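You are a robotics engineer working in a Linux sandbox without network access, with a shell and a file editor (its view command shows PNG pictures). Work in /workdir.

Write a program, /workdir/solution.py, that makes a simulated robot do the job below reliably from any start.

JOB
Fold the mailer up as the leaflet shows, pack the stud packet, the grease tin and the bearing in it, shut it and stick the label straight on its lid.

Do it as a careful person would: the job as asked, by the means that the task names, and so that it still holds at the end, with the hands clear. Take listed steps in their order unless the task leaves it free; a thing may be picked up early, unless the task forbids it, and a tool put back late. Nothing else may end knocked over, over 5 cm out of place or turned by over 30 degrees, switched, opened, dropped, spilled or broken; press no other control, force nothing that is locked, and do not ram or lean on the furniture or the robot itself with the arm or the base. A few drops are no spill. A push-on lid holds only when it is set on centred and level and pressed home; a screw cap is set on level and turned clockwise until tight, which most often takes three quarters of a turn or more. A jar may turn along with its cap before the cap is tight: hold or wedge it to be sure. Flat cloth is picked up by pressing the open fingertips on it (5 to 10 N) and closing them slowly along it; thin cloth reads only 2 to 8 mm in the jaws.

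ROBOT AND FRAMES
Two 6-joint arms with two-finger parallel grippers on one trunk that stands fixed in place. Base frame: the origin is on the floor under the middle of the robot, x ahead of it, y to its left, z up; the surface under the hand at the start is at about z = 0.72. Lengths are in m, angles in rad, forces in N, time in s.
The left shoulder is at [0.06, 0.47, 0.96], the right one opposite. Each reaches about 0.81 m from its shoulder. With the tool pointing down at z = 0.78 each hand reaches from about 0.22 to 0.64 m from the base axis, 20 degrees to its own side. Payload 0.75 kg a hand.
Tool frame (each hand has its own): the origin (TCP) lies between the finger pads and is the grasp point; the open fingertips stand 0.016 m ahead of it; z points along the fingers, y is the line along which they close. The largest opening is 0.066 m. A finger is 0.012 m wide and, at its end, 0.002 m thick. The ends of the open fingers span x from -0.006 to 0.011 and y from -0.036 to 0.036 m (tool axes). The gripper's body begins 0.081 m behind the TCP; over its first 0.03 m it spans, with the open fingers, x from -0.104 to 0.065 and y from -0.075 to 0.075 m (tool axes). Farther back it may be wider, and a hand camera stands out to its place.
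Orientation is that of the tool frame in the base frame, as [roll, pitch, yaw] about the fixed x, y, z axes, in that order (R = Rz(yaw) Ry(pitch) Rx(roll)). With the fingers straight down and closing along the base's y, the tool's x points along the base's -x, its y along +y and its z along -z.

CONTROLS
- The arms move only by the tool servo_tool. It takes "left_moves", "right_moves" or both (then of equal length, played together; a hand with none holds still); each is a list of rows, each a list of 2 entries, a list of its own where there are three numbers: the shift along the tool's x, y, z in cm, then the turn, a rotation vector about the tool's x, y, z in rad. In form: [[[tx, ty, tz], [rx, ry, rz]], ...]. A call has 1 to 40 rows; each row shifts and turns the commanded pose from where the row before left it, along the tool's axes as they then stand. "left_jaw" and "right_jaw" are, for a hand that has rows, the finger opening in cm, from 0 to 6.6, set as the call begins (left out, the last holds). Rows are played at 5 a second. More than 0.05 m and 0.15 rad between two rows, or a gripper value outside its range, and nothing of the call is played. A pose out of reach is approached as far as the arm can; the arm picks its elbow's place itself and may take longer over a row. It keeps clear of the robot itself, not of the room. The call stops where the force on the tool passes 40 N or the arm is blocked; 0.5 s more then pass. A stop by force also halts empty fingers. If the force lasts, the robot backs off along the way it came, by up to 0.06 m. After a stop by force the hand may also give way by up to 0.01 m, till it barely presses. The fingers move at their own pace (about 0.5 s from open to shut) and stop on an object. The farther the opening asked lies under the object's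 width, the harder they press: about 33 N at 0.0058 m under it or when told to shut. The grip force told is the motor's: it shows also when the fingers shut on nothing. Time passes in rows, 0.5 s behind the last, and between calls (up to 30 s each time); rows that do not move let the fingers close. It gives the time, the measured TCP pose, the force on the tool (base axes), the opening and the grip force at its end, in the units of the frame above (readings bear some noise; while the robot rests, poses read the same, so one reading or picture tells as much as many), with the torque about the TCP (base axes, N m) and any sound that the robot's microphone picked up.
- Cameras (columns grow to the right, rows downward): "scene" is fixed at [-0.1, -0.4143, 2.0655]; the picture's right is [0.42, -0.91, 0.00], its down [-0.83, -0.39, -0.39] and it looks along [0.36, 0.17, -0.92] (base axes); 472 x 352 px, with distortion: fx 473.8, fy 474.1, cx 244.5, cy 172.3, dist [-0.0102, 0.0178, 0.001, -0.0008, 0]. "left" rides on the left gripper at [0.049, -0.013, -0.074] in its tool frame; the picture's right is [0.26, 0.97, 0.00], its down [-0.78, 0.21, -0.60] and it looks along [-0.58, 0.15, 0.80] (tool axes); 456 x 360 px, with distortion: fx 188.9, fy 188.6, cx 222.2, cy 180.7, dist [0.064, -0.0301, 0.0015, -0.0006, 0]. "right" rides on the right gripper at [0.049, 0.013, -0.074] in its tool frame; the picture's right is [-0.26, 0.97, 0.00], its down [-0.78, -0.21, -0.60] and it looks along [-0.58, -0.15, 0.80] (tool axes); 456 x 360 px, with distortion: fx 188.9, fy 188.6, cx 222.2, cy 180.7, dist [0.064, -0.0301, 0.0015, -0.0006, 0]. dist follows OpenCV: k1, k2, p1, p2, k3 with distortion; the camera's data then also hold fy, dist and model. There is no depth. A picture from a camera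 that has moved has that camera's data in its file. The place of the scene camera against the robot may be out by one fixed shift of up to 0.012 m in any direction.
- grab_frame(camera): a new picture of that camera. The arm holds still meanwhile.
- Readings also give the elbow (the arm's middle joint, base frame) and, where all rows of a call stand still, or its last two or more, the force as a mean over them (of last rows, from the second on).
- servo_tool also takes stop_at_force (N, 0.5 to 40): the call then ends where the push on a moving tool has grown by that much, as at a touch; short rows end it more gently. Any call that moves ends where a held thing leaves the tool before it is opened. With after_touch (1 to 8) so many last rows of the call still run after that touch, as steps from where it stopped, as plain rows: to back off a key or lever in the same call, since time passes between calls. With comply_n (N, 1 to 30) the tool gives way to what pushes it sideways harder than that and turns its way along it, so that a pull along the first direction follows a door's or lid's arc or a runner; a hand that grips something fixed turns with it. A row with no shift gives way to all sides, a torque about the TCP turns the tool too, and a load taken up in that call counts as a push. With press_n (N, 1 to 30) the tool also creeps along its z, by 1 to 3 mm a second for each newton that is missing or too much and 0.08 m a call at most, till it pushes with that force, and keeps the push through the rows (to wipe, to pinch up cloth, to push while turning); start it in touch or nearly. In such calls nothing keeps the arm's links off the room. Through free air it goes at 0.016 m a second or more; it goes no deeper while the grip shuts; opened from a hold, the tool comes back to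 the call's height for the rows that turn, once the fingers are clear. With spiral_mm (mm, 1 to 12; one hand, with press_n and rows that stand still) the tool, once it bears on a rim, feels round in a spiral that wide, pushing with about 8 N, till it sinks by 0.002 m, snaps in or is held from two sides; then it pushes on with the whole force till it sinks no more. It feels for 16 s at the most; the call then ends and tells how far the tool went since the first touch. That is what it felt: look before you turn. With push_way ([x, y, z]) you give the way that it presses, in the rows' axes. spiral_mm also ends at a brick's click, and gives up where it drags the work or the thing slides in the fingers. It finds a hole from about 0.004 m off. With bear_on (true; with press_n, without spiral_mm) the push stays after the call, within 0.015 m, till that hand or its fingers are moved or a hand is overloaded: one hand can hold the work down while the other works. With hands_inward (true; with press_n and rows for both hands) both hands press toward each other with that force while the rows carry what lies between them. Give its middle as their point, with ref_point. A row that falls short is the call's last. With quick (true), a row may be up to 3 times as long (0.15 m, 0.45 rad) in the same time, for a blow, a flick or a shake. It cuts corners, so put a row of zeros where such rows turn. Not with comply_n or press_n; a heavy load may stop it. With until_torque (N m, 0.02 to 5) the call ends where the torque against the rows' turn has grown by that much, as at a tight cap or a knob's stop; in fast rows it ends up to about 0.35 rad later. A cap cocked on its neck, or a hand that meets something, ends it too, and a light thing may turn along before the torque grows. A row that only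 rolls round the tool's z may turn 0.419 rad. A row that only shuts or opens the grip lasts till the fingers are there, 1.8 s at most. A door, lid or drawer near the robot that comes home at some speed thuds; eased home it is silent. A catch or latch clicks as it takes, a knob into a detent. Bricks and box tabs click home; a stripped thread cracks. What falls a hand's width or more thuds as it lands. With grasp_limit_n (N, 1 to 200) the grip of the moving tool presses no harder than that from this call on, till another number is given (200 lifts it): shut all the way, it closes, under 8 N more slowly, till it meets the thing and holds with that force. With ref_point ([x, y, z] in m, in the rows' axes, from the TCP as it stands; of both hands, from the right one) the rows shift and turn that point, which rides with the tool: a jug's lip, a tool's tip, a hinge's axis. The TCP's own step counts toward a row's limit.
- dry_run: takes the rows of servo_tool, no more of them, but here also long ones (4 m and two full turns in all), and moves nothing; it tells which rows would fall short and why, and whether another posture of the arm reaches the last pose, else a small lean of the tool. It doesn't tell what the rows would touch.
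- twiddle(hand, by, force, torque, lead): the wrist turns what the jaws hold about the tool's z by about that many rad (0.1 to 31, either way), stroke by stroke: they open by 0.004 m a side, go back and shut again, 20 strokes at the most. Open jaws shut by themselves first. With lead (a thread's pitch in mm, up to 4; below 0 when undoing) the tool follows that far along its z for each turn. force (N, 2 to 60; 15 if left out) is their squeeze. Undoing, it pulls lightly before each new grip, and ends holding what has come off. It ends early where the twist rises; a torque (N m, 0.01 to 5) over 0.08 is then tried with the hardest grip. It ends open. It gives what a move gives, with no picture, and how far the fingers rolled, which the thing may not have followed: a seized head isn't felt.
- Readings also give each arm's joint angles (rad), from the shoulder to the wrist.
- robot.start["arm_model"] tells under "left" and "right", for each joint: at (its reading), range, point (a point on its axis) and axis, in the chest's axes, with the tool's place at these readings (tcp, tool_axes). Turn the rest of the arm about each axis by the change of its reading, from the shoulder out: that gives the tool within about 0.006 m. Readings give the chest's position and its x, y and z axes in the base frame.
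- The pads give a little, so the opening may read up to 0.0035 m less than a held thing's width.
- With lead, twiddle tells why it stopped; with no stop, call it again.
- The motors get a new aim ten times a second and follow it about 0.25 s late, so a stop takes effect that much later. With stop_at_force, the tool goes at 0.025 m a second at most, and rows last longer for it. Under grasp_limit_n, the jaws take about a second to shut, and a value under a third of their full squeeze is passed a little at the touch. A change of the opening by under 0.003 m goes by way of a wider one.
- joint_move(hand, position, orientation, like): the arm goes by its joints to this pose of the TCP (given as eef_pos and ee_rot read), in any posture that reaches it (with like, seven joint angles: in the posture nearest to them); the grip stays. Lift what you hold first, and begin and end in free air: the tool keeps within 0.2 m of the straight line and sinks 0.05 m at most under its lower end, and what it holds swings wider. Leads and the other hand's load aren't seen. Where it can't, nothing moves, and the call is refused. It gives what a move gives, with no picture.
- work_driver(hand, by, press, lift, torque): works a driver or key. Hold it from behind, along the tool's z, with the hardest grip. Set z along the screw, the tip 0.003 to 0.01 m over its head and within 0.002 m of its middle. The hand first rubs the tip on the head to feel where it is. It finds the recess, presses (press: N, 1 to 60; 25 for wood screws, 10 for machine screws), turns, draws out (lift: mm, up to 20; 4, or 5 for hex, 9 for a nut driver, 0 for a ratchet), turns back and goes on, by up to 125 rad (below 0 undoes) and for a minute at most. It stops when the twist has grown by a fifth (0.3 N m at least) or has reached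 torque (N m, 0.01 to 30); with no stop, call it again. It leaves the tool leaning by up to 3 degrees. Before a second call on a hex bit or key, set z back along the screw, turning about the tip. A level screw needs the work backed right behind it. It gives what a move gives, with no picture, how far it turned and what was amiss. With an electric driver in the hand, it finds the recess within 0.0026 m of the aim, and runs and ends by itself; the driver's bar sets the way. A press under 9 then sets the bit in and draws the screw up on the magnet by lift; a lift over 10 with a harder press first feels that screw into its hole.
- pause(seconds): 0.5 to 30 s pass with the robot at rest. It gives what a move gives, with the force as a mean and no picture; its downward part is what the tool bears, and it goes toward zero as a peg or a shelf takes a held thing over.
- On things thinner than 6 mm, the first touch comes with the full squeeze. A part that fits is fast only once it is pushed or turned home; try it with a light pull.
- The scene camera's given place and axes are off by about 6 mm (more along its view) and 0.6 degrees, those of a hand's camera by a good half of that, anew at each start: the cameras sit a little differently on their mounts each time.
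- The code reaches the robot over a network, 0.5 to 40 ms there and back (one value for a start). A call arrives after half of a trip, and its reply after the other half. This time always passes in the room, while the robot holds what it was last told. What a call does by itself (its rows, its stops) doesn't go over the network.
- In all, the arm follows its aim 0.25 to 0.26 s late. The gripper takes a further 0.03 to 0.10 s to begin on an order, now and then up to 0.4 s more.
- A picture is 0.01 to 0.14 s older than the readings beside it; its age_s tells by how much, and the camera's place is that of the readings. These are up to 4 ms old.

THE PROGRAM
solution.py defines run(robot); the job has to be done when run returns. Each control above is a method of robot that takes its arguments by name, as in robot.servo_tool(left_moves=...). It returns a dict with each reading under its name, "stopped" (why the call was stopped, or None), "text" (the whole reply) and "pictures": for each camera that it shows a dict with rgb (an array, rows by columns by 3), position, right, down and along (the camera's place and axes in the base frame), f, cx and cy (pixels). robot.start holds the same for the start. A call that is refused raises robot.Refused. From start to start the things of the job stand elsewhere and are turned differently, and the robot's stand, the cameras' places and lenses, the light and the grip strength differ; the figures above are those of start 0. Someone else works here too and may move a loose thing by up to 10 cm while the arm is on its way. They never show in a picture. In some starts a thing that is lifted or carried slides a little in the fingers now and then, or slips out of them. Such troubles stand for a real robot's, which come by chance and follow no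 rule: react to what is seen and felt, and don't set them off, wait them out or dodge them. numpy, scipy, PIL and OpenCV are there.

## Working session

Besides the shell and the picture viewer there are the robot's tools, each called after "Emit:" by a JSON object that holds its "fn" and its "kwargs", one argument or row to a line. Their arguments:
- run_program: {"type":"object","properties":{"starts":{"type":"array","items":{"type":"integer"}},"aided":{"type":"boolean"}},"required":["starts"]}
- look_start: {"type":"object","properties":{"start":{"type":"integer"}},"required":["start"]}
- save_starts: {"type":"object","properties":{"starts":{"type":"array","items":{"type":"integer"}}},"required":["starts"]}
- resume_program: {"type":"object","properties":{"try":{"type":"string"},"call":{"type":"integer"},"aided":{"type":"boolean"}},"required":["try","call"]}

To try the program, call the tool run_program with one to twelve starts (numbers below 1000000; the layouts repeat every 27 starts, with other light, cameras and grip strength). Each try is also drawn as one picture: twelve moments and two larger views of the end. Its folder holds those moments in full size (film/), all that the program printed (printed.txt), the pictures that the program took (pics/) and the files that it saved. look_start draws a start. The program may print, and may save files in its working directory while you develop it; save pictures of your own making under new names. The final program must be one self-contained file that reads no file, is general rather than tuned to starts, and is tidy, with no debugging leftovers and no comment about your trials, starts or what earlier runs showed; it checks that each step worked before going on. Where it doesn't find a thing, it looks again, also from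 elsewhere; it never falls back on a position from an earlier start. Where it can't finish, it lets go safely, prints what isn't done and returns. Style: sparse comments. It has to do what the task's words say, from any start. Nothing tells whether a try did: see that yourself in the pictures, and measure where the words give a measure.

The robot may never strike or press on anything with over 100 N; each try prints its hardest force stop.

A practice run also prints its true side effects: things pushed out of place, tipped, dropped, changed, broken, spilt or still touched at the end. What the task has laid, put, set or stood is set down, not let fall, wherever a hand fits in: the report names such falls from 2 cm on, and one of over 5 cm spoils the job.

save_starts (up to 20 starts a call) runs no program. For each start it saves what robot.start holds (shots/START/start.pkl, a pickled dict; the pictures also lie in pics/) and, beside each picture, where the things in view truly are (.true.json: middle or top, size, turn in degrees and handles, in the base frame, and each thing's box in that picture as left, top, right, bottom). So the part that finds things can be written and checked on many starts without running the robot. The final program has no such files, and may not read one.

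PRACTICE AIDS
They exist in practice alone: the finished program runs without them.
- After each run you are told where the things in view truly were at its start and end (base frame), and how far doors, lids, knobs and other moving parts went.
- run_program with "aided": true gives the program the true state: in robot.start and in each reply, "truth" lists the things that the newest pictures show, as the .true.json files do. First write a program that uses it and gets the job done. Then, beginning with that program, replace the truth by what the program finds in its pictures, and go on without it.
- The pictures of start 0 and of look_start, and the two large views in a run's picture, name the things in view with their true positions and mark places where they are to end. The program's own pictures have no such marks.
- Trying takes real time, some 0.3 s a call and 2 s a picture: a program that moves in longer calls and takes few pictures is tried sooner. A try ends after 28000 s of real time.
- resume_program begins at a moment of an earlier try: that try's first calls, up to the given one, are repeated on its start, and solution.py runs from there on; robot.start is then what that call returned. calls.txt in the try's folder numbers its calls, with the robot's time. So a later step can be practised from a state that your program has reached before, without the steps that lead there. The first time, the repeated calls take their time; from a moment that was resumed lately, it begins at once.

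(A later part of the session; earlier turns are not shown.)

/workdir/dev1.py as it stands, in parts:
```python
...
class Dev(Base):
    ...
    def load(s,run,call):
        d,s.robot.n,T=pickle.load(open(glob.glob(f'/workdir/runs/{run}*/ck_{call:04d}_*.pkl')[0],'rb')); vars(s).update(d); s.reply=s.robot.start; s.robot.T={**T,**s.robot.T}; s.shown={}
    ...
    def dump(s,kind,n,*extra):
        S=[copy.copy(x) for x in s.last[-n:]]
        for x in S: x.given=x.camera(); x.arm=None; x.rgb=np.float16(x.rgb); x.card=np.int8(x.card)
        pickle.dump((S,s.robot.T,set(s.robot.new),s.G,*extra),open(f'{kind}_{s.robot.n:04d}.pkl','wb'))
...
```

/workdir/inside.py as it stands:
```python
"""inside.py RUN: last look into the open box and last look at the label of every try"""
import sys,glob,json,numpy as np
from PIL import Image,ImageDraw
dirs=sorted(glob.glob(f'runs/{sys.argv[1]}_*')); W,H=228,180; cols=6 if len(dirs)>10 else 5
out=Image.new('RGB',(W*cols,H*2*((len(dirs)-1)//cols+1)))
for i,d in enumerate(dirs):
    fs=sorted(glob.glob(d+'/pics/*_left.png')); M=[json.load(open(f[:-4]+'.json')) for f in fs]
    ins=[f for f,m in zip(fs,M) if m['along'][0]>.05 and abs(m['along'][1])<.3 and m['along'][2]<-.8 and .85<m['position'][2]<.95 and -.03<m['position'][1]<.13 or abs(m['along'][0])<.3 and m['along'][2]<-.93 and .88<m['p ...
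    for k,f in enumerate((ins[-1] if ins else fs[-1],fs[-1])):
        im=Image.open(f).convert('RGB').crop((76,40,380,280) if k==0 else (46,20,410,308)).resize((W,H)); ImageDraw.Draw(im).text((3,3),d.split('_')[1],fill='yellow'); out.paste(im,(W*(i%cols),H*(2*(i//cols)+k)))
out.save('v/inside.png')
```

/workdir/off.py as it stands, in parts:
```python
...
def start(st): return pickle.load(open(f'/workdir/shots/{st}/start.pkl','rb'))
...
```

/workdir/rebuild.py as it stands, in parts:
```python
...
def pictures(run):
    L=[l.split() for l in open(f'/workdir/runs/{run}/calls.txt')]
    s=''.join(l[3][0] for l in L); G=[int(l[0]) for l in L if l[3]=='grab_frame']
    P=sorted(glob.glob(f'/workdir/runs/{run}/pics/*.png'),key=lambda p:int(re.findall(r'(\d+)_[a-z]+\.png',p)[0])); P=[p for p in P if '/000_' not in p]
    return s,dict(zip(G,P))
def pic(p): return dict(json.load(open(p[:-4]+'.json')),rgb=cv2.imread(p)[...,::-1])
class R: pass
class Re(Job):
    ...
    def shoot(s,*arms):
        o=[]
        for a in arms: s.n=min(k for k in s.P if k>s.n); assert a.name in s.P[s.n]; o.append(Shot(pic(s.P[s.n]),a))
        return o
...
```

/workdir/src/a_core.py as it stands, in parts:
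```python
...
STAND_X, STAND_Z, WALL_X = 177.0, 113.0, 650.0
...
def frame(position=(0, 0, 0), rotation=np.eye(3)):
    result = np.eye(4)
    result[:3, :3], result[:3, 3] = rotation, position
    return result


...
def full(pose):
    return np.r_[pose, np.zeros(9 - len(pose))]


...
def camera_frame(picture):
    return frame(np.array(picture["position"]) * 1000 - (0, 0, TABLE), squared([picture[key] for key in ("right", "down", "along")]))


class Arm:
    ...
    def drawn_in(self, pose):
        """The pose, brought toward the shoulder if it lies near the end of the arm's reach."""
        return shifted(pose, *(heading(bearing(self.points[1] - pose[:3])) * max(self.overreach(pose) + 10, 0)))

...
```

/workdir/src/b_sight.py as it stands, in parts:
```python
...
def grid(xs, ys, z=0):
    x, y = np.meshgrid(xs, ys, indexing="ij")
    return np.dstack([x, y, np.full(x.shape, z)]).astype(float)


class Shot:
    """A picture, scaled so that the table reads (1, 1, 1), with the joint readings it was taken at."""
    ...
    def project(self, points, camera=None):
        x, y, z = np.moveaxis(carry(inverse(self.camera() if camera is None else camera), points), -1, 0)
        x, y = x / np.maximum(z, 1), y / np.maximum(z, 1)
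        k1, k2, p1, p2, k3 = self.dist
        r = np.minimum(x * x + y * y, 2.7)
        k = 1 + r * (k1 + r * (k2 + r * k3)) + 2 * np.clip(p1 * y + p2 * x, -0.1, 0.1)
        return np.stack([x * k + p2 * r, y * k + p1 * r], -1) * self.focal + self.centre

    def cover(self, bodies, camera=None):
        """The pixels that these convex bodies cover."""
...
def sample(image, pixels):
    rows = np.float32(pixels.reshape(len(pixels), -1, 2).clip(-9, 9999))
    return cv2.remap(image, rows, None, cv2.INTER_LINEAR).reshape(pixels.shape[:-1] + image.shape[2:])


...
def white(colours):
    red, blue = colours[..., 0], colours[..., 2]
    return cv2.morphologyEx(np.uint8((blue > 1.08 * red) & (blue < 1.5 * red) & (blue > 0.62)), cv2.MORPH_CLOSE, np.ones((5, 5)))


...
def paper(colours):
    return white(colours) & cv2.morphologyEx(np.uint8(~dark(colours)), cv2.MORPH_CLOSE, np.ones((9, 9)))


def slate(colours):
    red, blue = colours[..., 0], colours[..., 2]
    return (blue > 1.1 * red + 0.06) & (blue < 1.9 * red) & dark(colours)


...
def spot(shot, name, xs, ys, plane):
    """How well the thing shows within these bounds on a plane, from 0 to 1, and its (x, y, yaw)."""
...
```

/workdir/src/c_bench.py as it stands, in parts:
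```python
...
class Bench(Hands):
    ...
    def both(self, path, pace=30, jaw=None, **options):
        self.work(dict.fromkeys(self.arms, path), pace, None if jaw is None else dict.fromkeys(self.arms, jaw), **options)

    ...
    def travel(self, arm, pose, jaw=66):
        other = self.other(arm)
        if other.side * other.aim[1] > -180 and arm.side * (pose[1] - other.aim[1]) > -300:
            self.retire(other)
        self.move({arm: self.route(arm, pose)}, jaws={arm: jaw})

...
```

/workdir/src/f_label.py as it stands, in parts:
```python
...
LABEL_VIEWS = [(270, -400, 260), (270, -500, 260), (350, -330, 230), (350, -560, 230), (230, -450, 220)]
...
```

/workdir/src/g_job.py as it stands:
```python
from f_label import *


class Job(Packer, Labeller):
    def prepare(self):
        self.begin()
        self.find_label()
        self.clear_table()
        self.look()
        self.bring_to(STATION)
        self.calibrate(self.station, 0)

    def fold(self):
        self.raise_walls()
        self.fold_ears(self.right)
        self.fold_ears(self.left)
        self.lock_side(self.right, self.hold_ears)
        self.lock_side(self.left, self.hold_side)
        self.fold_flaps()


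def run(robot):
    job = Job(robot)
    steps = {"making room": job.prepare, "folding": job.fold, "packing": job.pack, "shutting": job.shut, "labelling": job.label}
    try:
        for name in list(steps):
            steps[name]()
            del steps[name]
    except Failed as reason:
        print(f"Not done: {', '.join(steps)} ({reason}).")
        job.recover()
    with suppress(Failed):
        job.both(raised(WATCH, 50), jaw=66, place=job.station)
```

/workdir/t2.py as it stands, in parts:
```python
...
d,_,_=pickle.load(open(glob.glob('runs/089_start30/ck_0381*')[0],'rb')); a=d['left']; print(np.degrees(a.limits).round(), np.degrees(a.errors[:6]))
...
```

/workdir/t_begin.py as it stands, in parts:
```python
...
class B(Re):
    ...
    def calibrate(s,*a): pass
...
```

```bash
cd /workdir && cat src/b_sight.py; cat rebuild.py
```

```text
from a_core import *


def unit(vectors):
    return vectors / (np.linalg.norm(vectors, axis=-1, keepdims=True) + 1e-9)


def grid(xs, ys, z=0):
    x, y = np.meshgrid(xs, ys, indexing="ij")
    return np.dstack([x, y, np.full(x.shape, z)]).astype(float)


class Shot:
    """A picture, scaled so that the table reads (1, 1, 1), with the joint readings it was taken at."""

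    def __init__(self, picture, arm=None):
        self.rgb = picture["rgb"].astype(np.float32)
        self.focal = np.array([picture["f"], picture.get("fy", picture["f"])])
        self.centre = np.array([picture["cx"], picture["cy"]])
        self.dist = np.array(picture.get("dist", np.zeros(5)), float)
        self.arm = arm
        self.given = camera_frame(picture)
        if arm:
            self.q = arm.solve(self.given @ inverse(arm.mount), arm.q, 0 * SPREAD)[0]
        table = self.rgb[self.cover([grid(np.linspace(200, 630, 9), np.linspace(-550, 450, 19))]) > 0]
        table = table[table[:, 0] > 1.04 * table[:, 2]]
        self.rgb /= np.median(table[table[:, 0] > 0.65 * np.percentile(table[:, 0], 95)], 0) if len(table) > 500 else (160, 150, 125)
        card, other = card_or_other(self.rgb)[1:]
        self.card = card.astype(np.float32) - other

    def camera(self, errors=None):
        if not self.arm:
            return self.given
        errors = self.arm.errors if errors is None else errors
        return self.arm.tool(self.q, errors) @ nudge(errors[13:]) @ self.arm.mount

    def project(self, points, camera=None):
        x, y, z = np.moveaxis(carry(inverse(self.camera() if camera is None else camera), points), -1, 0)
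        x, y = x / np.maximum(z, 1), y / np.maximum(z, 1)
        k1, k2, p1, p2, k3 = self.dist
        r = np.minimum(x * x + y * y, 2.7)
        k = 1 + r * (k1 + r * (k2 + r * k3)) + 2 * np.clip(p1 * y + p2 * x, -0.1, 0.1)
        return np.stack([x * k + p2 * r, y * k + p1 * r], -1) * self.focal + self.centre

    def cover(self, bodies, camera=None):
        """The pixels that these convex bodies cover."""
        camera = self.camera() if camera is None else camera
        mask = np.zeros(self.rgb.shape[:2], np.float32)
        for body in bodies:
            pixels = self.project(body.reshape(-1, 3), camera)
            cv2.fillConvexPoly(mask, cv2.convexHull(np.int32(8 * pixels)), 1, shift=3)
        return mask

    def edges(self, pixels, normals, width, classify):
        """Search along each normal for the edge that classify(colours) = (level, inside, outside) describes."""
        steps = np.arange(-width - 5, width + 5.1, 0.5)
        level, inside, outside = classify(sample(self.rgb, pixels[:, None] + normals[:, None] * steps[:, None]))
        slope = gaussian_filter1d(level, 1.5, axis=1, order=1)
        fits = (np.roll(inside, 5, 1) | np.roll(inside, 10, 1)) & np.roll(outside, -5, 1) & (np.abs(steps) <= width)
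        rows, best = np.arange(len(pixels)), np.argmax(slope * fits, 1).clip(1)
        before, peak, after = (slope[rows, best + k] for k in (-1, 0, 1))
        found = fits[rows, best] & (peak > 0.015) & (peak >= before) & (peak >= after)
        offset = steps[best] + found * (before - after) / 4 / np.minimum(before - 2 * peak + after, -1e-9)
        return found, pixels + normals * offset[:, None]


def sample(image, pixels):
    rows = np.float32(pixels.reshape(len(pixels), -1, 2).clip(-9, 9999))
    return cv2.remap(image, rows, None, cv2.INTER_LINEAR).reshape(pixels.shape[:-1] + image.shape[2:])


def card_or_other(colours):
    red, blue = colours[..., 0], colours[..., 2]
    return red, blue > 1.9 * red + 0.05, (blue < 1.5 * red) & (red > 0.5)


def outline_points(corners, step):
    """Points along an outline and the way that it runs at each."""
    points, ways = [], []
    for a, b in zip(corners, np.roll(corners, -1, 0)):
        length = np.linalg.norm(b - a)
        count = int(length / step)
        points += [a + (b - a) * (k + 0.5) / count for k in range(count)]
        ways += [(b - a) / length] * count
    return np.array(points), np.array(ways)


class Panel:
    """A convex piece of the blank; its first two corners lie on its hinge."""

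    def __init__(self, parent, corners, flip=(1, 1)):
        self.parent = parent
        self.corners = np.c_[np.array(corners) * flip, np.full(len(corners), 1.5)]
        self.axis = unit(self.corners[1] - self.corners[0]) * np.prod(flip)
        self.body = np.r_[self.corners - 1.5 * Z, self.corners + 1.5 * Z]
        self.points, self.ways = outline_points(self.corners, 5)


def blank():
    def strip(near, far, half, far_half):
        return [(near, half), (near, -half), (far, -far_half), (far, far_half)]

    ear = [(85, 110), (85, 55), (131, 55), (131, 94), (107.4, 107.5)]
    wing = [(77, 204), (77, 114), (90, 116.8), (102.8, 125), (116.5, 139.2), (128, 156), (128, 185.6)]
    tuck = [(71.6, 212.7), (71.5, 247.4), (65.7, 259), (53.3, 265)]
    panels = {
        "base": Panel(None, strip(-88.2, 88.2, 51.5, 51.5)),
        "front": Panel("base", [(-85, 51.5), (85, 51.5), (85, 111.5), (-85, 111.5)], (1, -1)),
        "back": Panel("base", [(-85, 51.5), (85, 51.5), (85, 112.4), (-85, 112.4)]),
        "lid": Panel("back", [(-77, 112.4), (77, 112.4), (77, 212.7), (-77, 212.7)]),
        "tuck": Panel("lid", [(-71.6, 212.7)] + tuck + [(-u, v) for u, v in tuck[:0:-1]]),
    }
    for side in (1, -1):
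        panels["front ear", side] = Panel("front", ear, (side, -1))
        panels["back ear", side] = Panel("back", ear, (side, 1))
        panels["wing", side] = Panel("lid", wing, (side, 1))
        panels["outer", side] = Panel("base", strip(88.2, 149.3, 52.3, 52.3), (side, 1))
        panels["top", side] = Panel(("outer", side), strip(149.3, 156.1, 48.4, 48.1), (side, 1))
        panels["inner", side] = Panel(("top", side), strip(156.1, 215, 48.1, 45), (side, 1))
    return panels


PANELS = blank()


class Mailer:
    """Where the mailer lies and how far each hinge is folded."""

    def __init__(self, place):
        self.place = np.array(place, float)
        self.folds = dict.fromkeys(PANELS, 0.0)
        self.fixed = set()

    def fix(self, folds):
        self.folds.update(folds)
        self.fixed |= set(folds)

    def lifted(self, name):
        return dict(zip(PANELS, self.bodies()))[name][:, 2].max() > 9.5

    def frames(self, place=None, folds=()):
        folds = {**self.folds, **dict(folds)}
        frames = {None: flat(*(self.place if place is None else place))}
        for name, panel in PANELS.items():
            frames[name] = frames[panel.parent] @ swing(panel.corners[0], panel.axis, folds[name])
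        return np.array([frames[name] for name in PANELS])

    def bodies(self, folds=()):
        return [carry(a, panel.body) for a, panel in zip(self.frames(folds=folds), PANELS.values())]

    def locate(self, shots):
        """Find the flat blank anywhere on the table, with some slack for each picture."""
        step, rim, best = 8, 40, -np.inf
        table = grid(range(-100, 800, step), range(-700, 500, step))
        maps = [sample(shot.card, shot.project(table)) for shot in shots]
        for yaw in range(-180, 180, 6):
            shape = np.zeros((2 * rim + 1,) * 2, np.float32)
            for panel in PANELS.values():
                cv2.fillConvexPoly(shape, np.int32(carry(flat(0, 0, yaw), panel.corners)[:, 1::-1] / step + rim + 0.5), 1)
            shape = 2 * shape - cv2.dilate(shape, np.ones((13, 13)))
            scores = [cv2.filter2D(seen, -1, shape, borderType=cv2.BORDER_CONSTANT) for seen in maps]
            scores = sum(cv2.dilate(score, np.ones((9, 9))) + score / 10 for score in scores)
            if scores.max() > best:
                best, self.place = scores.max(), table.reshape(-1, 3)[scores.argmax()] + yaw * Z

    def hunt(self, shots, span, angle, step=8):
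        """Try places all round and take the one at which the most card is seen."""
        inner = [carry(a, panel.points[::5] * 0.85 + panel.corners.mean(0) * 0.15) for a, panel in zip(self.frames((0, 0, 0)), PANELS.values())]
        shifts = grid(*[np.arange(-span, span + 1, step)] * 2).reshape(-1, 1, 3)
        best = -np.inf
        x, y, middle = self.place
        for yaw in middle + np.arange(-angle, angle + 1, step / 2):
            points = carry(flat(x, y, yaw), np.vstack(inner)) + shifts
            scores = sum(sample(shot.card, shot.project(points)).sum(1) for shot in shots) - np.abs(shifts).sum((1, 2)) / 100
            if scores.max() > best:
                best, self.place = scores.max(), shifts[scores.argmax(), 0] + (x, y, yaw)

    def gauge(self, shots, options):
        """Of these sets of hinge angles, take the one that suits the card in the pictures best."""
        def score(folds):
            bodies = self.bodies(folds)
            return sum((shot.card * shot.cover(bodies)).sum() for shot in shots) - sum(abs(folds[name] - self.folds[name]) for name in folds)
        self.folds.update(max(options, key=score))

    def outline(self, shot, camera, width):
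        """The silhouette as (panel, point, pixel at which it is seen, normal), and how much of it was missed."""
        mask, parts = shot.cover(self.bodies(), camera), []
        for index, (a, panel) in enumerate(zip(self.frames(), PANELS.values())):
            eye = inverse(a) @ camera
            pixels = shot.project(panel.points, eye)
            normals = unit(shot.project(panel.points + panel.ways, eye) - pixels)[:, ::-1] * (1, -1)
            normals *= np.sign(((pixels - shot.project(panel.points * 0.9 + panel.corners.mean(0) * 0.1, eye)) * normals).sum(1))[:, None]
            points = panel.points + 1.5 * Z * np.sign(((shot.project(panel.points + Z, eye) - pixels) * normals).sum(1))[:, None]
            parts.append((np.full(len(points), index), points, shot.project(points, eye), normals))
        panels, points, pixels, normals = map(np.concatenate, zip(*parts))
        free = (sample(mask, pixels + 2.5 * normals) + sample(mask, pixels + 5 * normals)) == 0
        found, seen = shot.edges(pixels, normals, width, card_or_other)
        missed = free & ~found & (sample(shot.card, pixels + 5 * normals) * sample(shot.card, pixels - 5 * normals) > 0.5)
        return [part[free & found] for part in (panels, points, seen, normals)], missed.sum()

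    def fit(self, shots, names):
        """Refine the place and the hinges named. Tells the share of the silhouette that agrees."""
        guess = state = np.r_[self.place, [self.folds[name] for name in names]]
        spread = np.r_[20, 20, 10, [10] * len(names)]
        cameras = [shot.camera() for shot in shots]

        def misfit(state):
            frames = self.frames(state[:3], zip(names, state[3:]))
            return np.concatenate([offsets(shot, camera, frames, seen) for shot, camera, (seen, _) in zip(shots, cameras, outlines)])

        for width in (14, 9, 5, 3):
            outlines = [self.outline(shot, camera, width) for shot, camera in zip(shots, cameras)]
            state = least_squares(lambda s: np.r_[softened(misfit(s), width / 4), 3 * (s - guess) / spread], state, max_nfev=8).x
            self.place = state[:3]
            self.folds.update(zip(names, state[3:]))
        misses = np.abs(misfit(state))
        return np.sum(misses < 2) / (len(misses) + sum(missed for _, missed in outlines) + 10)

    def sighting(self, shot, widths):
        """Where the camera stood against the mailer and a weight for it, or None where the outline doesn't fit."""
        first, frames, change = shot.camera(), self.frames(), np.zeros(6)
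        spread = np.repeat([30, 0.1], 3)
        for width in widths:
            seen, missed = self.outline(shot, first @ nudge(change), width)
            fit = least_squares(lambda c: np.r_[softened(offsets(shot, first @ nudge(c), frames, seen), max(0.4, width / 6)), c / spread], change, x_scale=spread, max_nfev=15)
            change = fit.x
        camera = first @ nudge(change)
        good = np.sum(np.abs(offsets(shot, camera, frames, seen)) < 1)
        if good < max(60, 0.75 * (len(seen[0]) + missed)):
            return None
        doubt = np.linalg.inv(fit.jac.T @ fit.jac) + np.diag(np.repeat([0.3, 0.001], 3) ** 2)
        return inverse(flat(*self.place)) @ camera, np.linalg.cholesky(np.linalg.inv(doubt)).T


def offsets(shot, camera, frames, outline):
    panels, points, seen, normals = outline
    world = np.einsum("nij,nj->ni", frames[panels, :3, :3], points) + frames[panels, :3, 3]
    return ((shot.project(world, camera) - seen) * normals).sum(1)


def softened(misses, scale):
    return np.sign(misses) * scale * np.sqrt(np.log1p((misses / scale) ** 2))


def green(colours):
    over_red, under_blue = np.moveaxis(np.diff(colours), -1, 0)
    return (over_red > np.minimum(0.03 + colours[..., 0] / 4, 0.12)) & (over_red > under_blue)


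def orange(colours):
    red, blue = colours[..., 0], colours[..., 2]
    return red - blue > np.minimum(0.08 + 0.6 * blue, 0.2)


def white(colours):
    red, blue = colours[..., 0], colours[..., 2]
    return cv2.morphologyEx(np.uint8((blue > 1.08 * red) & (blue < 1.5 * red) & (blue > 0.62)), cv2.MORPH_CLOSE, np.ones((5, 5)))


def dark(colours):
    return colours[..., 0] < 0.62 * cv2.dilate(colours[..., 0], np.ones((45, 45)))


def paper(colours):
    return white(colours) & cv2.morphologyEx(np.uint8(~dark(colours)), cv2.MORPH_CLOSE, np.ones((9, 9)))


def slate(colours):
    red, blue = colours[..., 0], colours[..., 2]
    return (blue > 1.1 * red + 0.06) & (blue < 1.9 * red) & dark(colours)


def grooves(colours):
    return cv2.morphologyEx(np.log(colours.sum(-1) + 0.2), cv2.MORPH_BLACKHAT, np.ones((5, 5))) > 0.13


def patch(u, v, half_u, half_v):
    return (np.abs(u) < half_u) & (np.abs(v) < half_v)


def ring(u, v, inner, outer):
    return (np.hypot(u, v) >= inner) & (np.hypot(u, v) < outer)


# How each thing looks from above: a feature, where it shows and where it doesn't.
LOOKS = {
    "grease tin": lambda u, v: [(green, ring(u, v, 0, 22.5), ring(u, v, 23, 29))],
    "bearing": lambda u, v: [(grooves, ring(u, v, 11, 14), ring(u, v, 15.5, 19))],
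    "stud packet": lambda u, v: [(orange, patch(u, v - 13.5, 35, 4.5), patch(u, v - 13.5, 42, 11)), (white, patch(u, v + 4, 32, 10), patch(u, v - 30, 32, 8))],
    "label": lambda u, v: [(paper, patch(u, v, 25, 37.5), patch(u, v + 20, 75, 70)), (slate, patch(u, v - 35, 50, 43), patch(u, v - 12, 25, 25))],
    "peeled label": lambda u, v: [(white, patch(u, v, 25, 37.5), patch(u, v, 36, 52))],
}
YAWS = {"stud packet": range(0, 360, 4), "label": range(-270, 90, 6), "peeled label": range(-30, 31, 3)}


def spot(shot, name, xs, ys, plane):
    """How well the thing shows within these bounds on a plane, from 0 to 1, and its (x, y, yaw)."""
    step, rim = 1.5, 64
    points = grid(*[np.arange(low - rim * step, high + rim * step, step) for low, high in (xs, ys)])
    colours = sample(shot.rgb, shot.project(carry(plane, points)))
    around = grid(*[step * np.arange(-rim, rim + 1)] * 2)
    features = {feature: np.float32(feature(colours)) for feature, *_ in LOOKS[name](0, 0)}
    best = -1, None
    for yaw in YAWS.get(name, [0]):
        scores = 1
        for feature, shows, hides in LOOKS[name](around[..., :2] @ heading(yaw), around[..., :2] @ heading(yaw + 90)):
            shows, hides = (shows & ~hides, hides) if shows.sum() > hides.sum() and not (hides & ~shows).any() else (shows, hides & ~shows)
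            match = cv2.filter2D(features[feature], -1, np.float32(shows / shows.sum() - hides / hides.sum()))
            scores = scores * match[rim:-rim, rim:-rim].clip(0) ** (1 / len(features))
        if scores.max() > best[0]:
            best = scores.max(), np.r_[points[rim:-rim, rim:-rim].reshape(-1, 3)[scores.argmax(), :2], yaw]
    return best


def fit_label(shot, place, plane):
    """The label's place and height over a plane by its outline, and the share of that outline which was seen."""
    camera = inverse(plane) @ shot.camera()
    points, ways = outline_points(np.array([(-25, -37.5, 0), (25, -37.5, 0), (25, 37.5, 0), (-25, 37.5, 0)]), 2.5)

    def pixels(state, points):
        return shot.project(carry(flat(*state[:3]), points) + state[3] * Z, camera)

    def classify(colours):
        blue = colours[..., 2]
        return -blue - colours[..., 0] / 2, (blue > 0.6) & (blue > 1.05 * colours[..., 0]), blue > 0.25

    state = guess = np.r_[place, 0]
    for width in (10, 6, 3, 2):
        at = pixels(state, points)
        normals = unit(pixels(state, points + ways) - at)[:, ::-1] * (-1, 1)
        found, seen = shot.edges(at, normals, width, classify)
        fit = least_squares(lambda s: np.r_[((pixels(s, points) - seen) * normals)[found].sum(1), (s - guess) / 20], state, loss="cauchy", f_scale=width / 6)
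        state = fit.x
    return state[:3], state[3], np.sum(np.abs(fit.fun[:-4]) < 0.7) / len(points)


def stand_edge(shots):
    """The x at which the front edge of the robot's own stand is seen."""
    def classify(colours):
        red, blue = colours[..., 0], colours[..., 2]
        return -np.log(red + blue + 0.1), (blue > 1.1 * red) & (blue < 1.7 * red), blue < 0.5

    points, xs = grid([STAND_X], np.arange(-330, 331, 10), STAND_Z)[0], [STAND_X]
    for shot in shots:
        if 40 < shot.camera()[0, 3] - STAND_X < 2.2 * (shot.camera()[2, 3] - STAND_Z):
            at = shot.project(points)
            normals = unit(shot.project(points + V) - at)[:, ::-1] * (-1, 1)
            found, seen = shot.edges(at, normals, 16, classify)
            xs += list(STAND_X + ((seen - at) * normals).sum(1)[found] / ((shot.project(points + U) - at) * normals).sum(1)[found])
    return np.median(xs)
"""rebuild.py RUN_startN call... : calibration and mailer state from an unaided run's pictures, as checkpoints"""
import sys,glob,json,re,pickle; sys.path.insert(0,'/workdir/src')
from g_job import *
np.set_printoptions(suppress=True,precision=1,linewidth=200)
def pictures(run):
    L=[l.split() for l in open(f'/workdir/runs/{run}/calls.txt')]
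    s=''.join(l[3][0] for l in L); G=[int(l[0]) for l in L if l[3]=='grab_frame']
    P=sorted(glob.glob(f'/workdir/runs/{run}/pics/*.png'),key=lambda p:int(re.findall(r'(\d+)_[a-z]+\.png',p)[0])); P=[p for p in P if '/000_' not in p]
    return s,dict(zip(G,P))
def pic(p): return dict(json.load(open(p[:-4]+'.json')),rgb=cv2.imread(p)[...,::-1])
class R: pass
class Re(Job):
    def __init__(s,run):
        r=R(); r.start=pickle.load(open(f'/workdir/shots/{run.split("start")[1]}/start.pkl','rb')); super().__init__(r); s.seq,s.P=pictures(run); s.n=0
        for a in s.arms: a.aim=a.drawn_in(a.aim)
        s.both((220, 0, 260, 0, 0, 90), place=(320, -90, -90)); s.calibrate((320,-90,-90),60)
        s.n=s.seq.rfind('ssgg'*8); s.calibrate(STATION,0)
    def move(s,paths,*a,**k):
        for arm,rows in s.plan({a:poses(p) for a,p in paths.items()},60).items(): [arm.step_to(*r) for r in rows]; arm.q=arm.aim_q
    def shoot(s,*arms):
        o=[]
        for a in arms: s.n=min(k for k in s.P if k>s.n); assert a.name in s.P[s.n]; o.append(Shot(pic(s.P[s.n]),a))
        return o
    def boxed(s):
        m=s.mailer; s.station=LID_STATION; m.place=LID_STATION.copy(); m.folds.update(front=89,back=88,lid=15,tuck=64)
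        for d in (1,-1): m.fix({(n,d):88 for n in ('outer','top','inner','front ear','back ear')}); m.folds['wing',d]=92
if __name__=='__main__':
    run=sys.argv[1]; g=Re(run); g.boxed()
    g.mailer.folds['lid']=0; g.n=int(sys.argv[2])-15; g.look(); g.n-=3; g.look(); g.mailer.folds['lid']=15
    for i,c in enumerate(map(int,sys.argv[2:])):
        g.n=c-7
        g.look('lid','tuck',views=[FROM_LOW]); print(g.n,g.mailer.place,{k:round(float(v)) for k,v in g.mailer.folds.items() if k not in g.mailer.fixed})
        for sh,*_ in g.sightings: sh.rgb=sh.card=None
        pickle.dump(({k:v for k,v in vars(g).items() if k not in ('robot','reply','seq','P','n')},c,{}),open(f'/workdir/runs/{run}/ck_{c:04d}_re.pkl','wb'))
        g.mailer.folds.update({"lid": 91, "tuck": 88, ("wing", -1): 90, ("wing", 1): 90})
    for a in g.arms: print(a.name,np.degrees(a.errors[:6]),a.errors[6:9])
```

Emit:
{"fn": "save_starts", "kwargs": {
  "starts": [124]
}}

```text
shots/124: start.pkl, pics/000_scene.true.json, pics/000_right.true.json, pics/000_left.true.json
```

```bash
cd /workdir && cat > t_lab.py <<'EOF'
from rebuild import *
class Rb(Re):
    def __init__(s,run):
        r=R(); r.start=pickle.load(open(f'/workdir/shots/{run.split("start")[1]}/start.pkl','rb')); Job.__init__(s,r); s.seq,s.P=pictures(run); s.n=0
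        for a in s.arms: a.aim=a.drawn_in(a.aim)
        s.both((220, 0, 260, 0, 0, 90), place=(320, -90, -90)); s.calibrate((320,-90,-90),60)
if __name__=='__main__':
    g=Rb('119_start124'); print(g.mailer.place)
    rows=[]; shots=[]
    for x,y,z in LABEL_VIEWS:
        g.travel(g.right,(x,y,z,0,0,0)); sh,=g.shoot(g.right); shots.append(sh)
        print(spot(sh,'label',(STAND_X,490),np.clip((y-250,y+250),-680,-200),frame(75*Z)))
        pts=grid(np.arange(362-110,362+110,1.5),np.arange(-501-110,-501+110,1.5),75)
        c=sample(sh.rgb,sh.project(pts))
        raw=cv2.imread(g.P[g.n]); print(' norm',raw[180,220][::-1]/sh.rgb[180,220],'label',np.round(np.median(c[60:80,64:84].reshape(-1,3),0),2).tolist(),'feeder',np.round(np.median(c[105:120,50:95].reshape(-1,3),0),2).tolist())
        t=[raw]+[cv2.resize(np.uint8(np.clip(i,0,255)),(360,360),interpolation=0) for i in (c[...,::-1]*150,np.dstack([paper(c)*255,white(c)*255,slate(c)*255]))]
        rows.append(np.hstack(t))
    cv2.imwrite('v/lab124.png',np.vstack(rows[:4]))
    pickle.dump(shots,open('/tmp/lab124.pkl','wb'))
EOF
time python3 t_lab.py
```

```text
[ 297.1 -125.3 -110.4]
(np.float32(0.55142707), array([ 456. , -564.5, -270. ]))
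 norm [160. 150. 125.] label [1.149999976158142, 1.340000033378601, 1.7599999904632568] feeder [0.3400000035762787, 0.4300000071525574, 0.6399999856948853]
(np.float32(0.50320756), array([ 453., -425., -270.]))
 norm [160. 150. 125.] label [1.2200000286102295, 1.4199999570846558, 1.8700000047683716] feeder [0.3700000047683716, 0.4699999988079071, 0.6899999976158142]
(np.float32(0.56373525), array([ 432., -580.,   12.]))
 norm [160. 150. 125.] label [1.090000033378601, 1.2599999904632568, 1.659999966621399] feeder [0.2800000011920929, 0.3499999940395355, 0.5199999809265137]
(np.float32(0.61376756), array([ 432. , -390.5, -186. ]))
 norm [160. 150. 125.] label [1.309999942779541, 1.5099999904632568, 1.9600000381469727] feeder [0.38999998569488525, 0.47999998927116394, 0.699999988079071]
(np.float32(0.57930005), array([ 399., -584.,   78.]))
 norm [160. 150. 125.] label [1.2100000381469727, 1.399999976158142, 1.840000033378601] feeder [0.36000001430511475, 0.46000000834465027, 0.6700000166893005]
real	0m13.119s
user	0m13.909s
sys	0m0.495s
```

View /workdir/v/lab124.png

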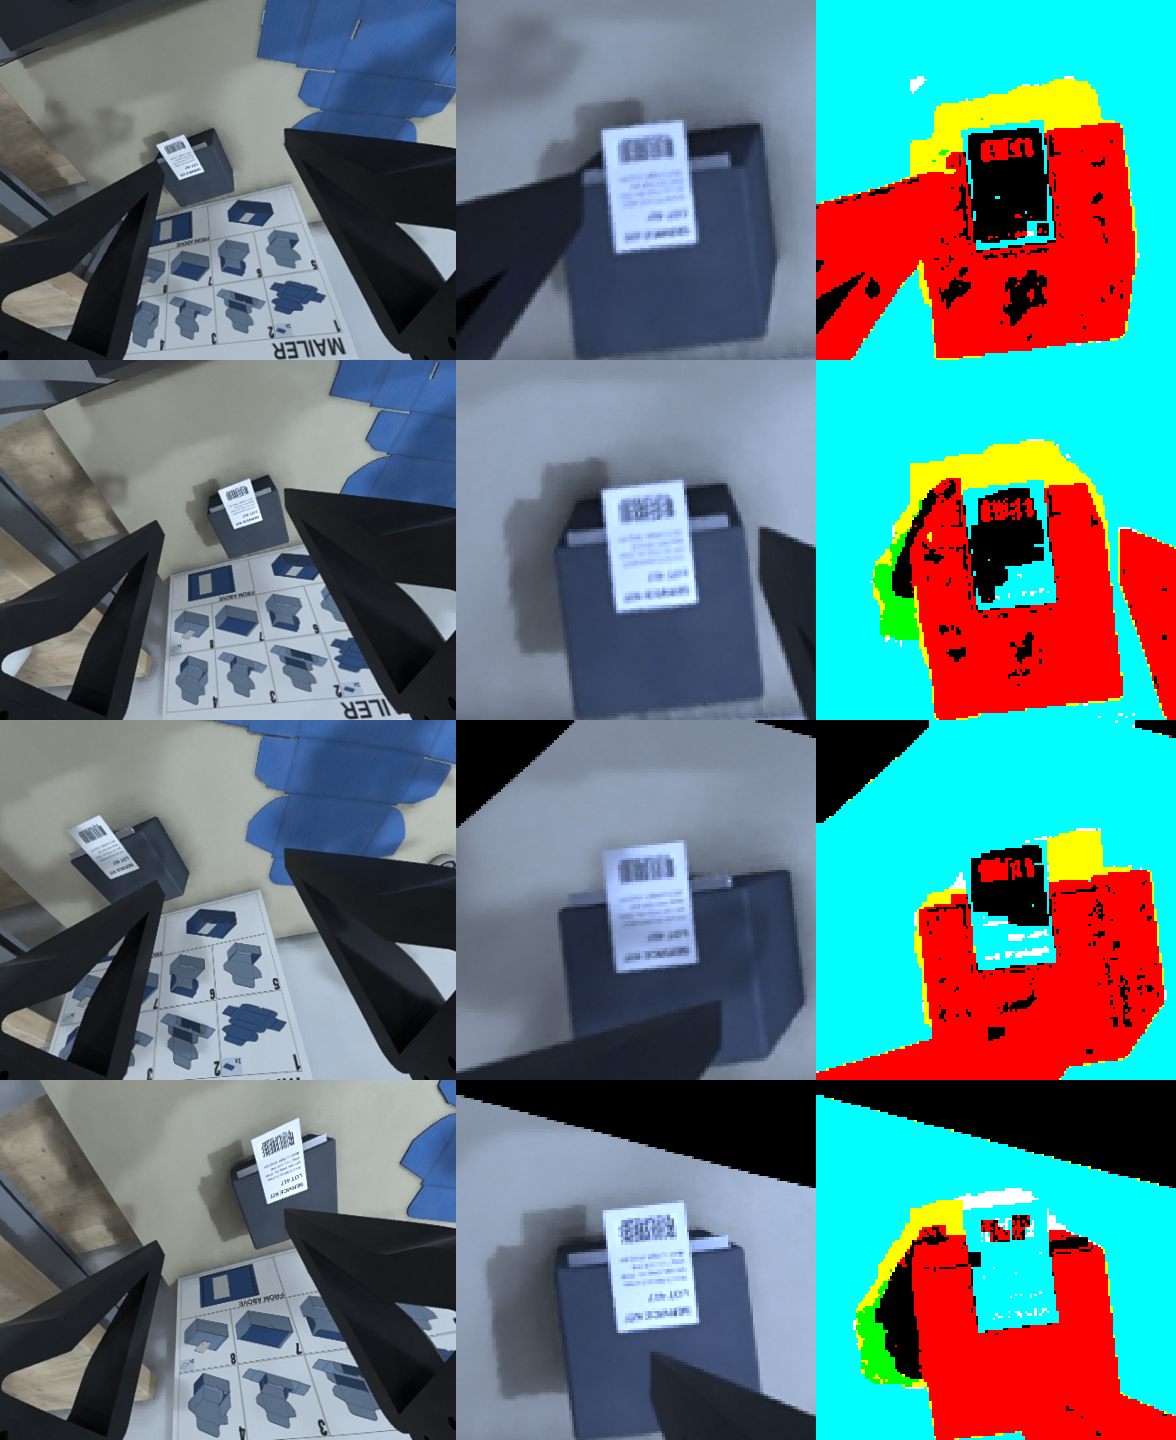

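```bash
cd /workdir && nproc; grep -n "Shot(" src/*.py; cat > t_tint.py <<'EOF'
from rebuild import *
from multiprocessing import Pool
def colours(p):
    q=pic(p); s=Shot.__new__(Shot); s.rgb=q['rgb'].astype(np.float32); s.focal=np.array([q['f'],q['fy']]); s.centre=np.array([q['cx'],q['cy']]); s.dist=np.array(q['dist']); s.arm=None; s.given=camera_frame(q)
    return s.rgb[s.cover([grid(np.linspace(200, 630, 9), np.linspace(-550, 450, 19))],s.given) > 0]
def est(c,thr):
    t=c[c[:,0]>thr*c[:,2]]
    return np.median(t[t[:,0]>0.65*np.percentile(t[:,0],95)],0) if len(t)>500 else np.full(3,np.nan)
def one(d):
    s,P=pictures(d[5:]); o=[]
    for n in ('left','right'):
        ps=[p for p in P.values() if n in p]
        if not ps: continue
        c=colours(ps[0]); b=c[c[:,0]>0.65*np.percentile(c[:,0],95)]
        w=np.percentile(b[:,0]/(b[:,2]+1e-3),[25,50,75,90])
        old=np.array([est(colours(p),1.04) for p in ps[:8]])
        o.append((w[2],f'{d[5:]:14s} {n:5s} n {len(b)} w {np.round(w,3).tolist()} old {np.round(old[:,0]/old[:,2],2).tolist()} red {old[:,0]}'))
    return o
if __name__=='__main__':
    ds=sum((glob.glob(f'runs/{r}_start*') for r in ('087','095','096','100','111','117','119')),[])
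    cv2.setNumThreads(1)
    r=sorted(sum(Pool(4).map(one,ds),[])); print(len(r))
    for w,l in r[:16]+r[16:-5:15]+r[-5:]: print(l)
EOF
time python3 t_tint.py; python3 inside.py 119; for s in 122 128; do grep -n joint_move runs/119_start$s/calls.txt; done
```

```text
2
src/c_bench.py:22:        return [Shot(self.robot.grab_frame(camera=arm.name)["pictures"][arm.name], arm) for arm in arms]
162
119_start124   right n 32855 w [0.988, 0.994, 1.0, 1.006] old [nan, 1.05, 1.04, nan, nan, 1.05, 1.48, 1.59] red [ nan  92.  99.  nan  nan  78. 210. 208.]
119_start128   left  n 40979 w [1.08, 1.087, 1.096, 1.104] old [1.090000033378601, 1.0800000429153442, 1.090000033378601, 1.100000023841858, 1.090000033378601, 1.0800000429153442, 1.0800000429153442, 1.0800000429153442] red [170. 184. 153. 144. 150. 171. 194. 205.]
096_start80    left  n 38603 w [1.112, 1.122, 1.137, 1.151] old [1.1100000143051147, 1.1200000047683716, 1.1299999952316284, 1.1200000047683716, 1.1299999952316284, 1.1200000047683716, 1.1200000047683716, 1.1100000143051147] red [166. 163. 142. 168. 141. 169. 176. 174.]
119_start125   left  n 46010 w [1.124, 1.132, 1.141, 1.154] old [1.1399999856948853, 1.1399999856948853, 1.1299999952316284, 1.1399999856948853, 1.1399999856948853, 1.1200000047683716, 1.1200000047683716, 1.1200000047683716] red [208. 213. 186. 172. 179. 199. 208. 205.]
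100_start97    left  n 45111 w [1.129, 1.138, 1.149, 1.158] old [1.1399999856948853, 1.1299999952316284, 1.149999976158142, 1.159999966621399, 1.149999976158142, 1.1299999952316284, 1.1299999952316284, 1.1399999856948853] red [159. 156. 150. 155. 138. 170. 178. 181.]
095_start70    right n 32078 w [1.145, 1.153, 1.159, 1.167] old [1.149999976158142, 1.149999976158142, 1.159999966621399, 1.159999966621399, 1.149999976158142, 1.149999976158142, 1.159999966621399, 1.149999976158142] red [158. 188. 163. 192. 177. 160. 185. 172.]
100_start105   right n 17189 w [1.018, 1.157, 1.165, 1.171] old [1.149999976158142, 1.159999966621399, 1.159999966621399, 1.159999966621399, 1.149999976158142, 1.1699999570846558, 1.159999966621399, 1.159999966621399] red [192. 200. 182. 192. 179. 173. 186. 179.]
100_start83    left  n 23668 w [1.153, 1.162, 1.171, 1.177] old [1.159999966621399, 1.1699999570846558, 1.159999966621399, 1.159999966621399, 1.159999966621399, 1.149999976158142, 1.1699999570846558, 1.159999966621399] red [188. 171. 185. 205. 187. 201. 190. 190.]
119_start131   left  n 45067 w [1.152, 1.162, 1.175, 1.186] old [1.159999966621399, 1.159999966621399, 1.1799999475479126, 1.1699999570846558, 1.1799999475479126, 1.159999966621399, 1.149999976158142, 1.159999966621399] red [159. 167. 138. 150. 144. 153. 169. 160.]
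117_start76    right n 31258 w [1.161, 1.169, 1.177, 1.187] old [1.1699999570846558, 1.1699999570846558, 1.1699999570846558, 1.159999966621399, 1.159999966621399, 1.1699999570846558, 1.1699999570846558, 1.1699999570846558] red [155. 168. 155. 179. 176. 165. 166. 176.]
100_start90    right n 21396 w [1.144, 1.169, 1.179, 1.189] old [1.1699999570846558, 1.1699999570846558, 1.159999966621399, 1.1699999570846558, 1.149999976158142, 1.1699999570846558, 1.1699999570846558, 1.1699999570846558] red [168. 175. 174. 180. 181. 164. 178. 165.]
095_start55    right n 22011 w [1.147, 1.17, 1.18, 1.195] old [1.1699999570846558, 1.159999966621399, 1.159999966621399, 1.159999966621399, 1.149999976158142, 1.1699999570846558, 1.159999966621399, 1.1699999570846558] red [144. 178. 140. 162. 151. 157. 164. 171.]
095_start66    left  n 45351 w [1.164, 1.173, 1.182, 1.192] old [1.1699999570846558, 1.1699999570846558, 1.1799999475479126, 1.1799999475479126, 1.1699999570846558, 1.159999966621399, 1.1699999570846558, 1.1699999570846558] red [186. 198. 161. 173. 166. 196. 210. 201.]
100_start105   left  n 49479 w [1.169, 1.176, 1.185, 1.2] old [1.1799999475479126, 1.1699999570846558, 1.1699999570846558, 1.1799999475479126, 1.1699999570846558, 1.1699999570846558, 1.1699999570846558, 1.1699999570846558] red [198. 204. 177. 165. 175. 202. 199. 218.]
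119_start124   left  n 45152 w [1.166, 1.175, 1.188, 1.206] old [1.1699999570846558, 1.1699999570846558, 1.1799999475479126, 1.1799999475479126, 1.1699999570846558, 1.159999966621399, 1.159999966621399, 1.1799999475479126] red [151. 159. 151. 139. 133. 176. 170. 166.]
096_start60    left  n 34031 w [1.155, 1.172, 1.188, 1.2] old [1.1799999475479126, 1.1699999570846558, 1.1699999570846558, 1.1699999570846558, 1.159999966621399, 1.149999976158142, 1.159999966621399, 1.149999976158142] red [146. 160. 155. 148. 140. 171. 174. 183.]
119_start134   right n 36657 w [1.173, 1.182, 1.192, 1.205] old [1.1799999475479126, 1.1799999475479126, 1.1799999475479126, 1.1799999475479126, 1.1799999475479126, 1.1799999475479126, 1.1799999475479126, 1.190000057220459] red [157. 151. 158. 164. 166. 172. 165. 160.]
111_start93    left  n 46229 w [1.192, 1.201, 1.213, 1.235] old [1.2000000476837158, 1.2000000476837158, 1.2000000476837158, 1.2000000476837158, 1.2000000476837158, 1.190000057220459, 1.190000057220459, 1.190000057220459] red [168. 173. 153. 159. 151. 176. 177. 179.]
111_start86    right n 27204 w [1.216, 1.226, 1.236, 1.248] old [1.2200000286102295, 1.2000000476837158, 1.2300000190734863, 1.2100000381469727, 1.2000000476837158, 1.2100000381469727, 1.2100000381469727, 1.2200000286102295] red [148. 147. 134. 141. 163. 147. 153. 146.]
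100_start95    left  n 52512 w [1.234, 1.242, 1.253, 1.277] old [1.25, 1.2400000095367432, 1.2400000095367432, 1.2200000286102295, 1.2300000190734863, 1.2300000190734863, 1.2300000190734863, 1.2300000190734863] red [203. 199. 185. 172. 173. 229. 214. 209.]
100_start103   right n 32008 w [1.252, 1.261, 1.269, 1.279] old [1.2599999904632568, 1.2599999904632568, 1.2400000095367432, 1.25, 1.25, 1.2599999904632568, 1.2599999904632568, 1.25] red [181. 178. 175. 174. 195. 180. 196. 178.]
095_start70    left  n 46869 w [1.26, 1.269, 1.284, 1.308] old [1.2699999809265137, 1.2599999904632568, 1.2699999809265137, 1.2699999809265137, 1.2100000381469727, 1.2599999904632568, 1.2699999809265137, 1.2599999904632568] red [176. 191. 167. 171. 158. 194. 185. 201.]
111_start117   right n 20784 w [1.27, 1.295, 1.31, 1.324] old [1.2799999713897705, 1.2899999618530273, 1.2899999618530273, 1.2899999618530273, 1.2699999809265137, 1.309999942779541, 1.2899999618530273, 1.2799999713897705] red [149. 164. 146. 141. 144. 154. 162. 143.]
096_start79    right n 31650 w [1.307, 1.318, 1.327, 1.339] old [1.309999942779541, 1.2799999713897705, 1.309999942779541, 1.309999942779541, 1.2999999523162842, 1.309999942779541, 1.309999942779541, 1.309999942779541] red [179. 169. 170. 190. 195. 172. 180. 163.]
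096_start88    left  n 30967 w [1.321, 1.341, 1.366, 1.385] old [1.3300000429153442, 1.3200000524520874, 1.3300000429153442, 1.3300000429153442, 1.3300000429153442, 1.3200000524520874, 1.3300000429153442, 1.3200000524520874] red [161. 172. 172. 173. 166. 174. 181. 190.]
117_start106   right n 31749 w [1.375, 1.387, 1.397, 1.407] old [1.3799999952316284, 1.3700000047683716, 1.3700000047683716, 1.3799999952316284, 1.3600000143051147, 1.3899999856948853, 1.3899999856948853, 1.3799999952316284] red [196. 182. 195. 218. 217. 185. 211. 197.]
119_start121   left  n 26297 w [1.399, 1.417, 1.43, 1.441] old [1.4199999570846558, 1.399999976158142, 1.4199999570846558, 1.409999966621399, 1.3899999856948853, 1.409999966621399, 1.4199999570846558, 1.409999966621399] red [192. 191. 197. 175. 179. 178. 200. 180.]
117_start68    left  n 53046 w [1.415, 1.425, 1.439, 1.466] old [1.4299999475479126, 1.4199999570846558, 1.409999966621399, 1.4299999475479126, 1.4199999570846558, 1.4199999570846558, 1.409999966621399, 1.409999966621399] red [190. 207. 174. 165. 179. 201. 205. 216.]
117_start102   right n 41187 w [1.421, 1.436, 1.45, 1.465] old [1.4299999475479126, 1.4199999570846558, 1.4299999475479126, 1.4199999570846558, 1.4199999570846558, 1.4199999570846558, 1.4299999475479126, 1.409999966621399] red [163. 186. 180. 188. 170. 179. 187. 189.]
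087_start36    right n 20755 w [1.509, 1.556, 1.571, 1.596] old [1.5299999713897705, 1.5399999618530273, 1.5399999618530273, 1.5399999618530273, 1.5199999809265137, 1.5700000524520874, 1.5499999523162842, 1.5499999523162842] red [184. 173. 172. 208. 197. 191. 180. 172.]
095_start69    left  n 48313 w [1.572, 1.603, 1.618, 1.667] old [1.600000023841858, 1.590000033378601, 1.590000033378601, 1.5700000524520874, 1.5199999809265137, 1.590000033378601, 1.590000033378601, 1.590000033378601] red [233. 254. 232. 232. 221. 234. 233. 241.]
1:1 0.9 s joint_move
2:2 1.7 s joint_move
190:190 303.1 s joint_move
193:193 306.8 s joint_move
591:591 1083.6 s joint_move
592:592 1084.4 s joint_move
1:1 0.8 s joint_move
2:2 1.5 s joint_move
346:346 633.6 s joint_move
349:349 637.4 s joint_move
587:587 1074.8 s joint_move
588:588 1075.6 s joint_move
real	0m11.593s
user	0m17.449s
sys	0m1.109s
```

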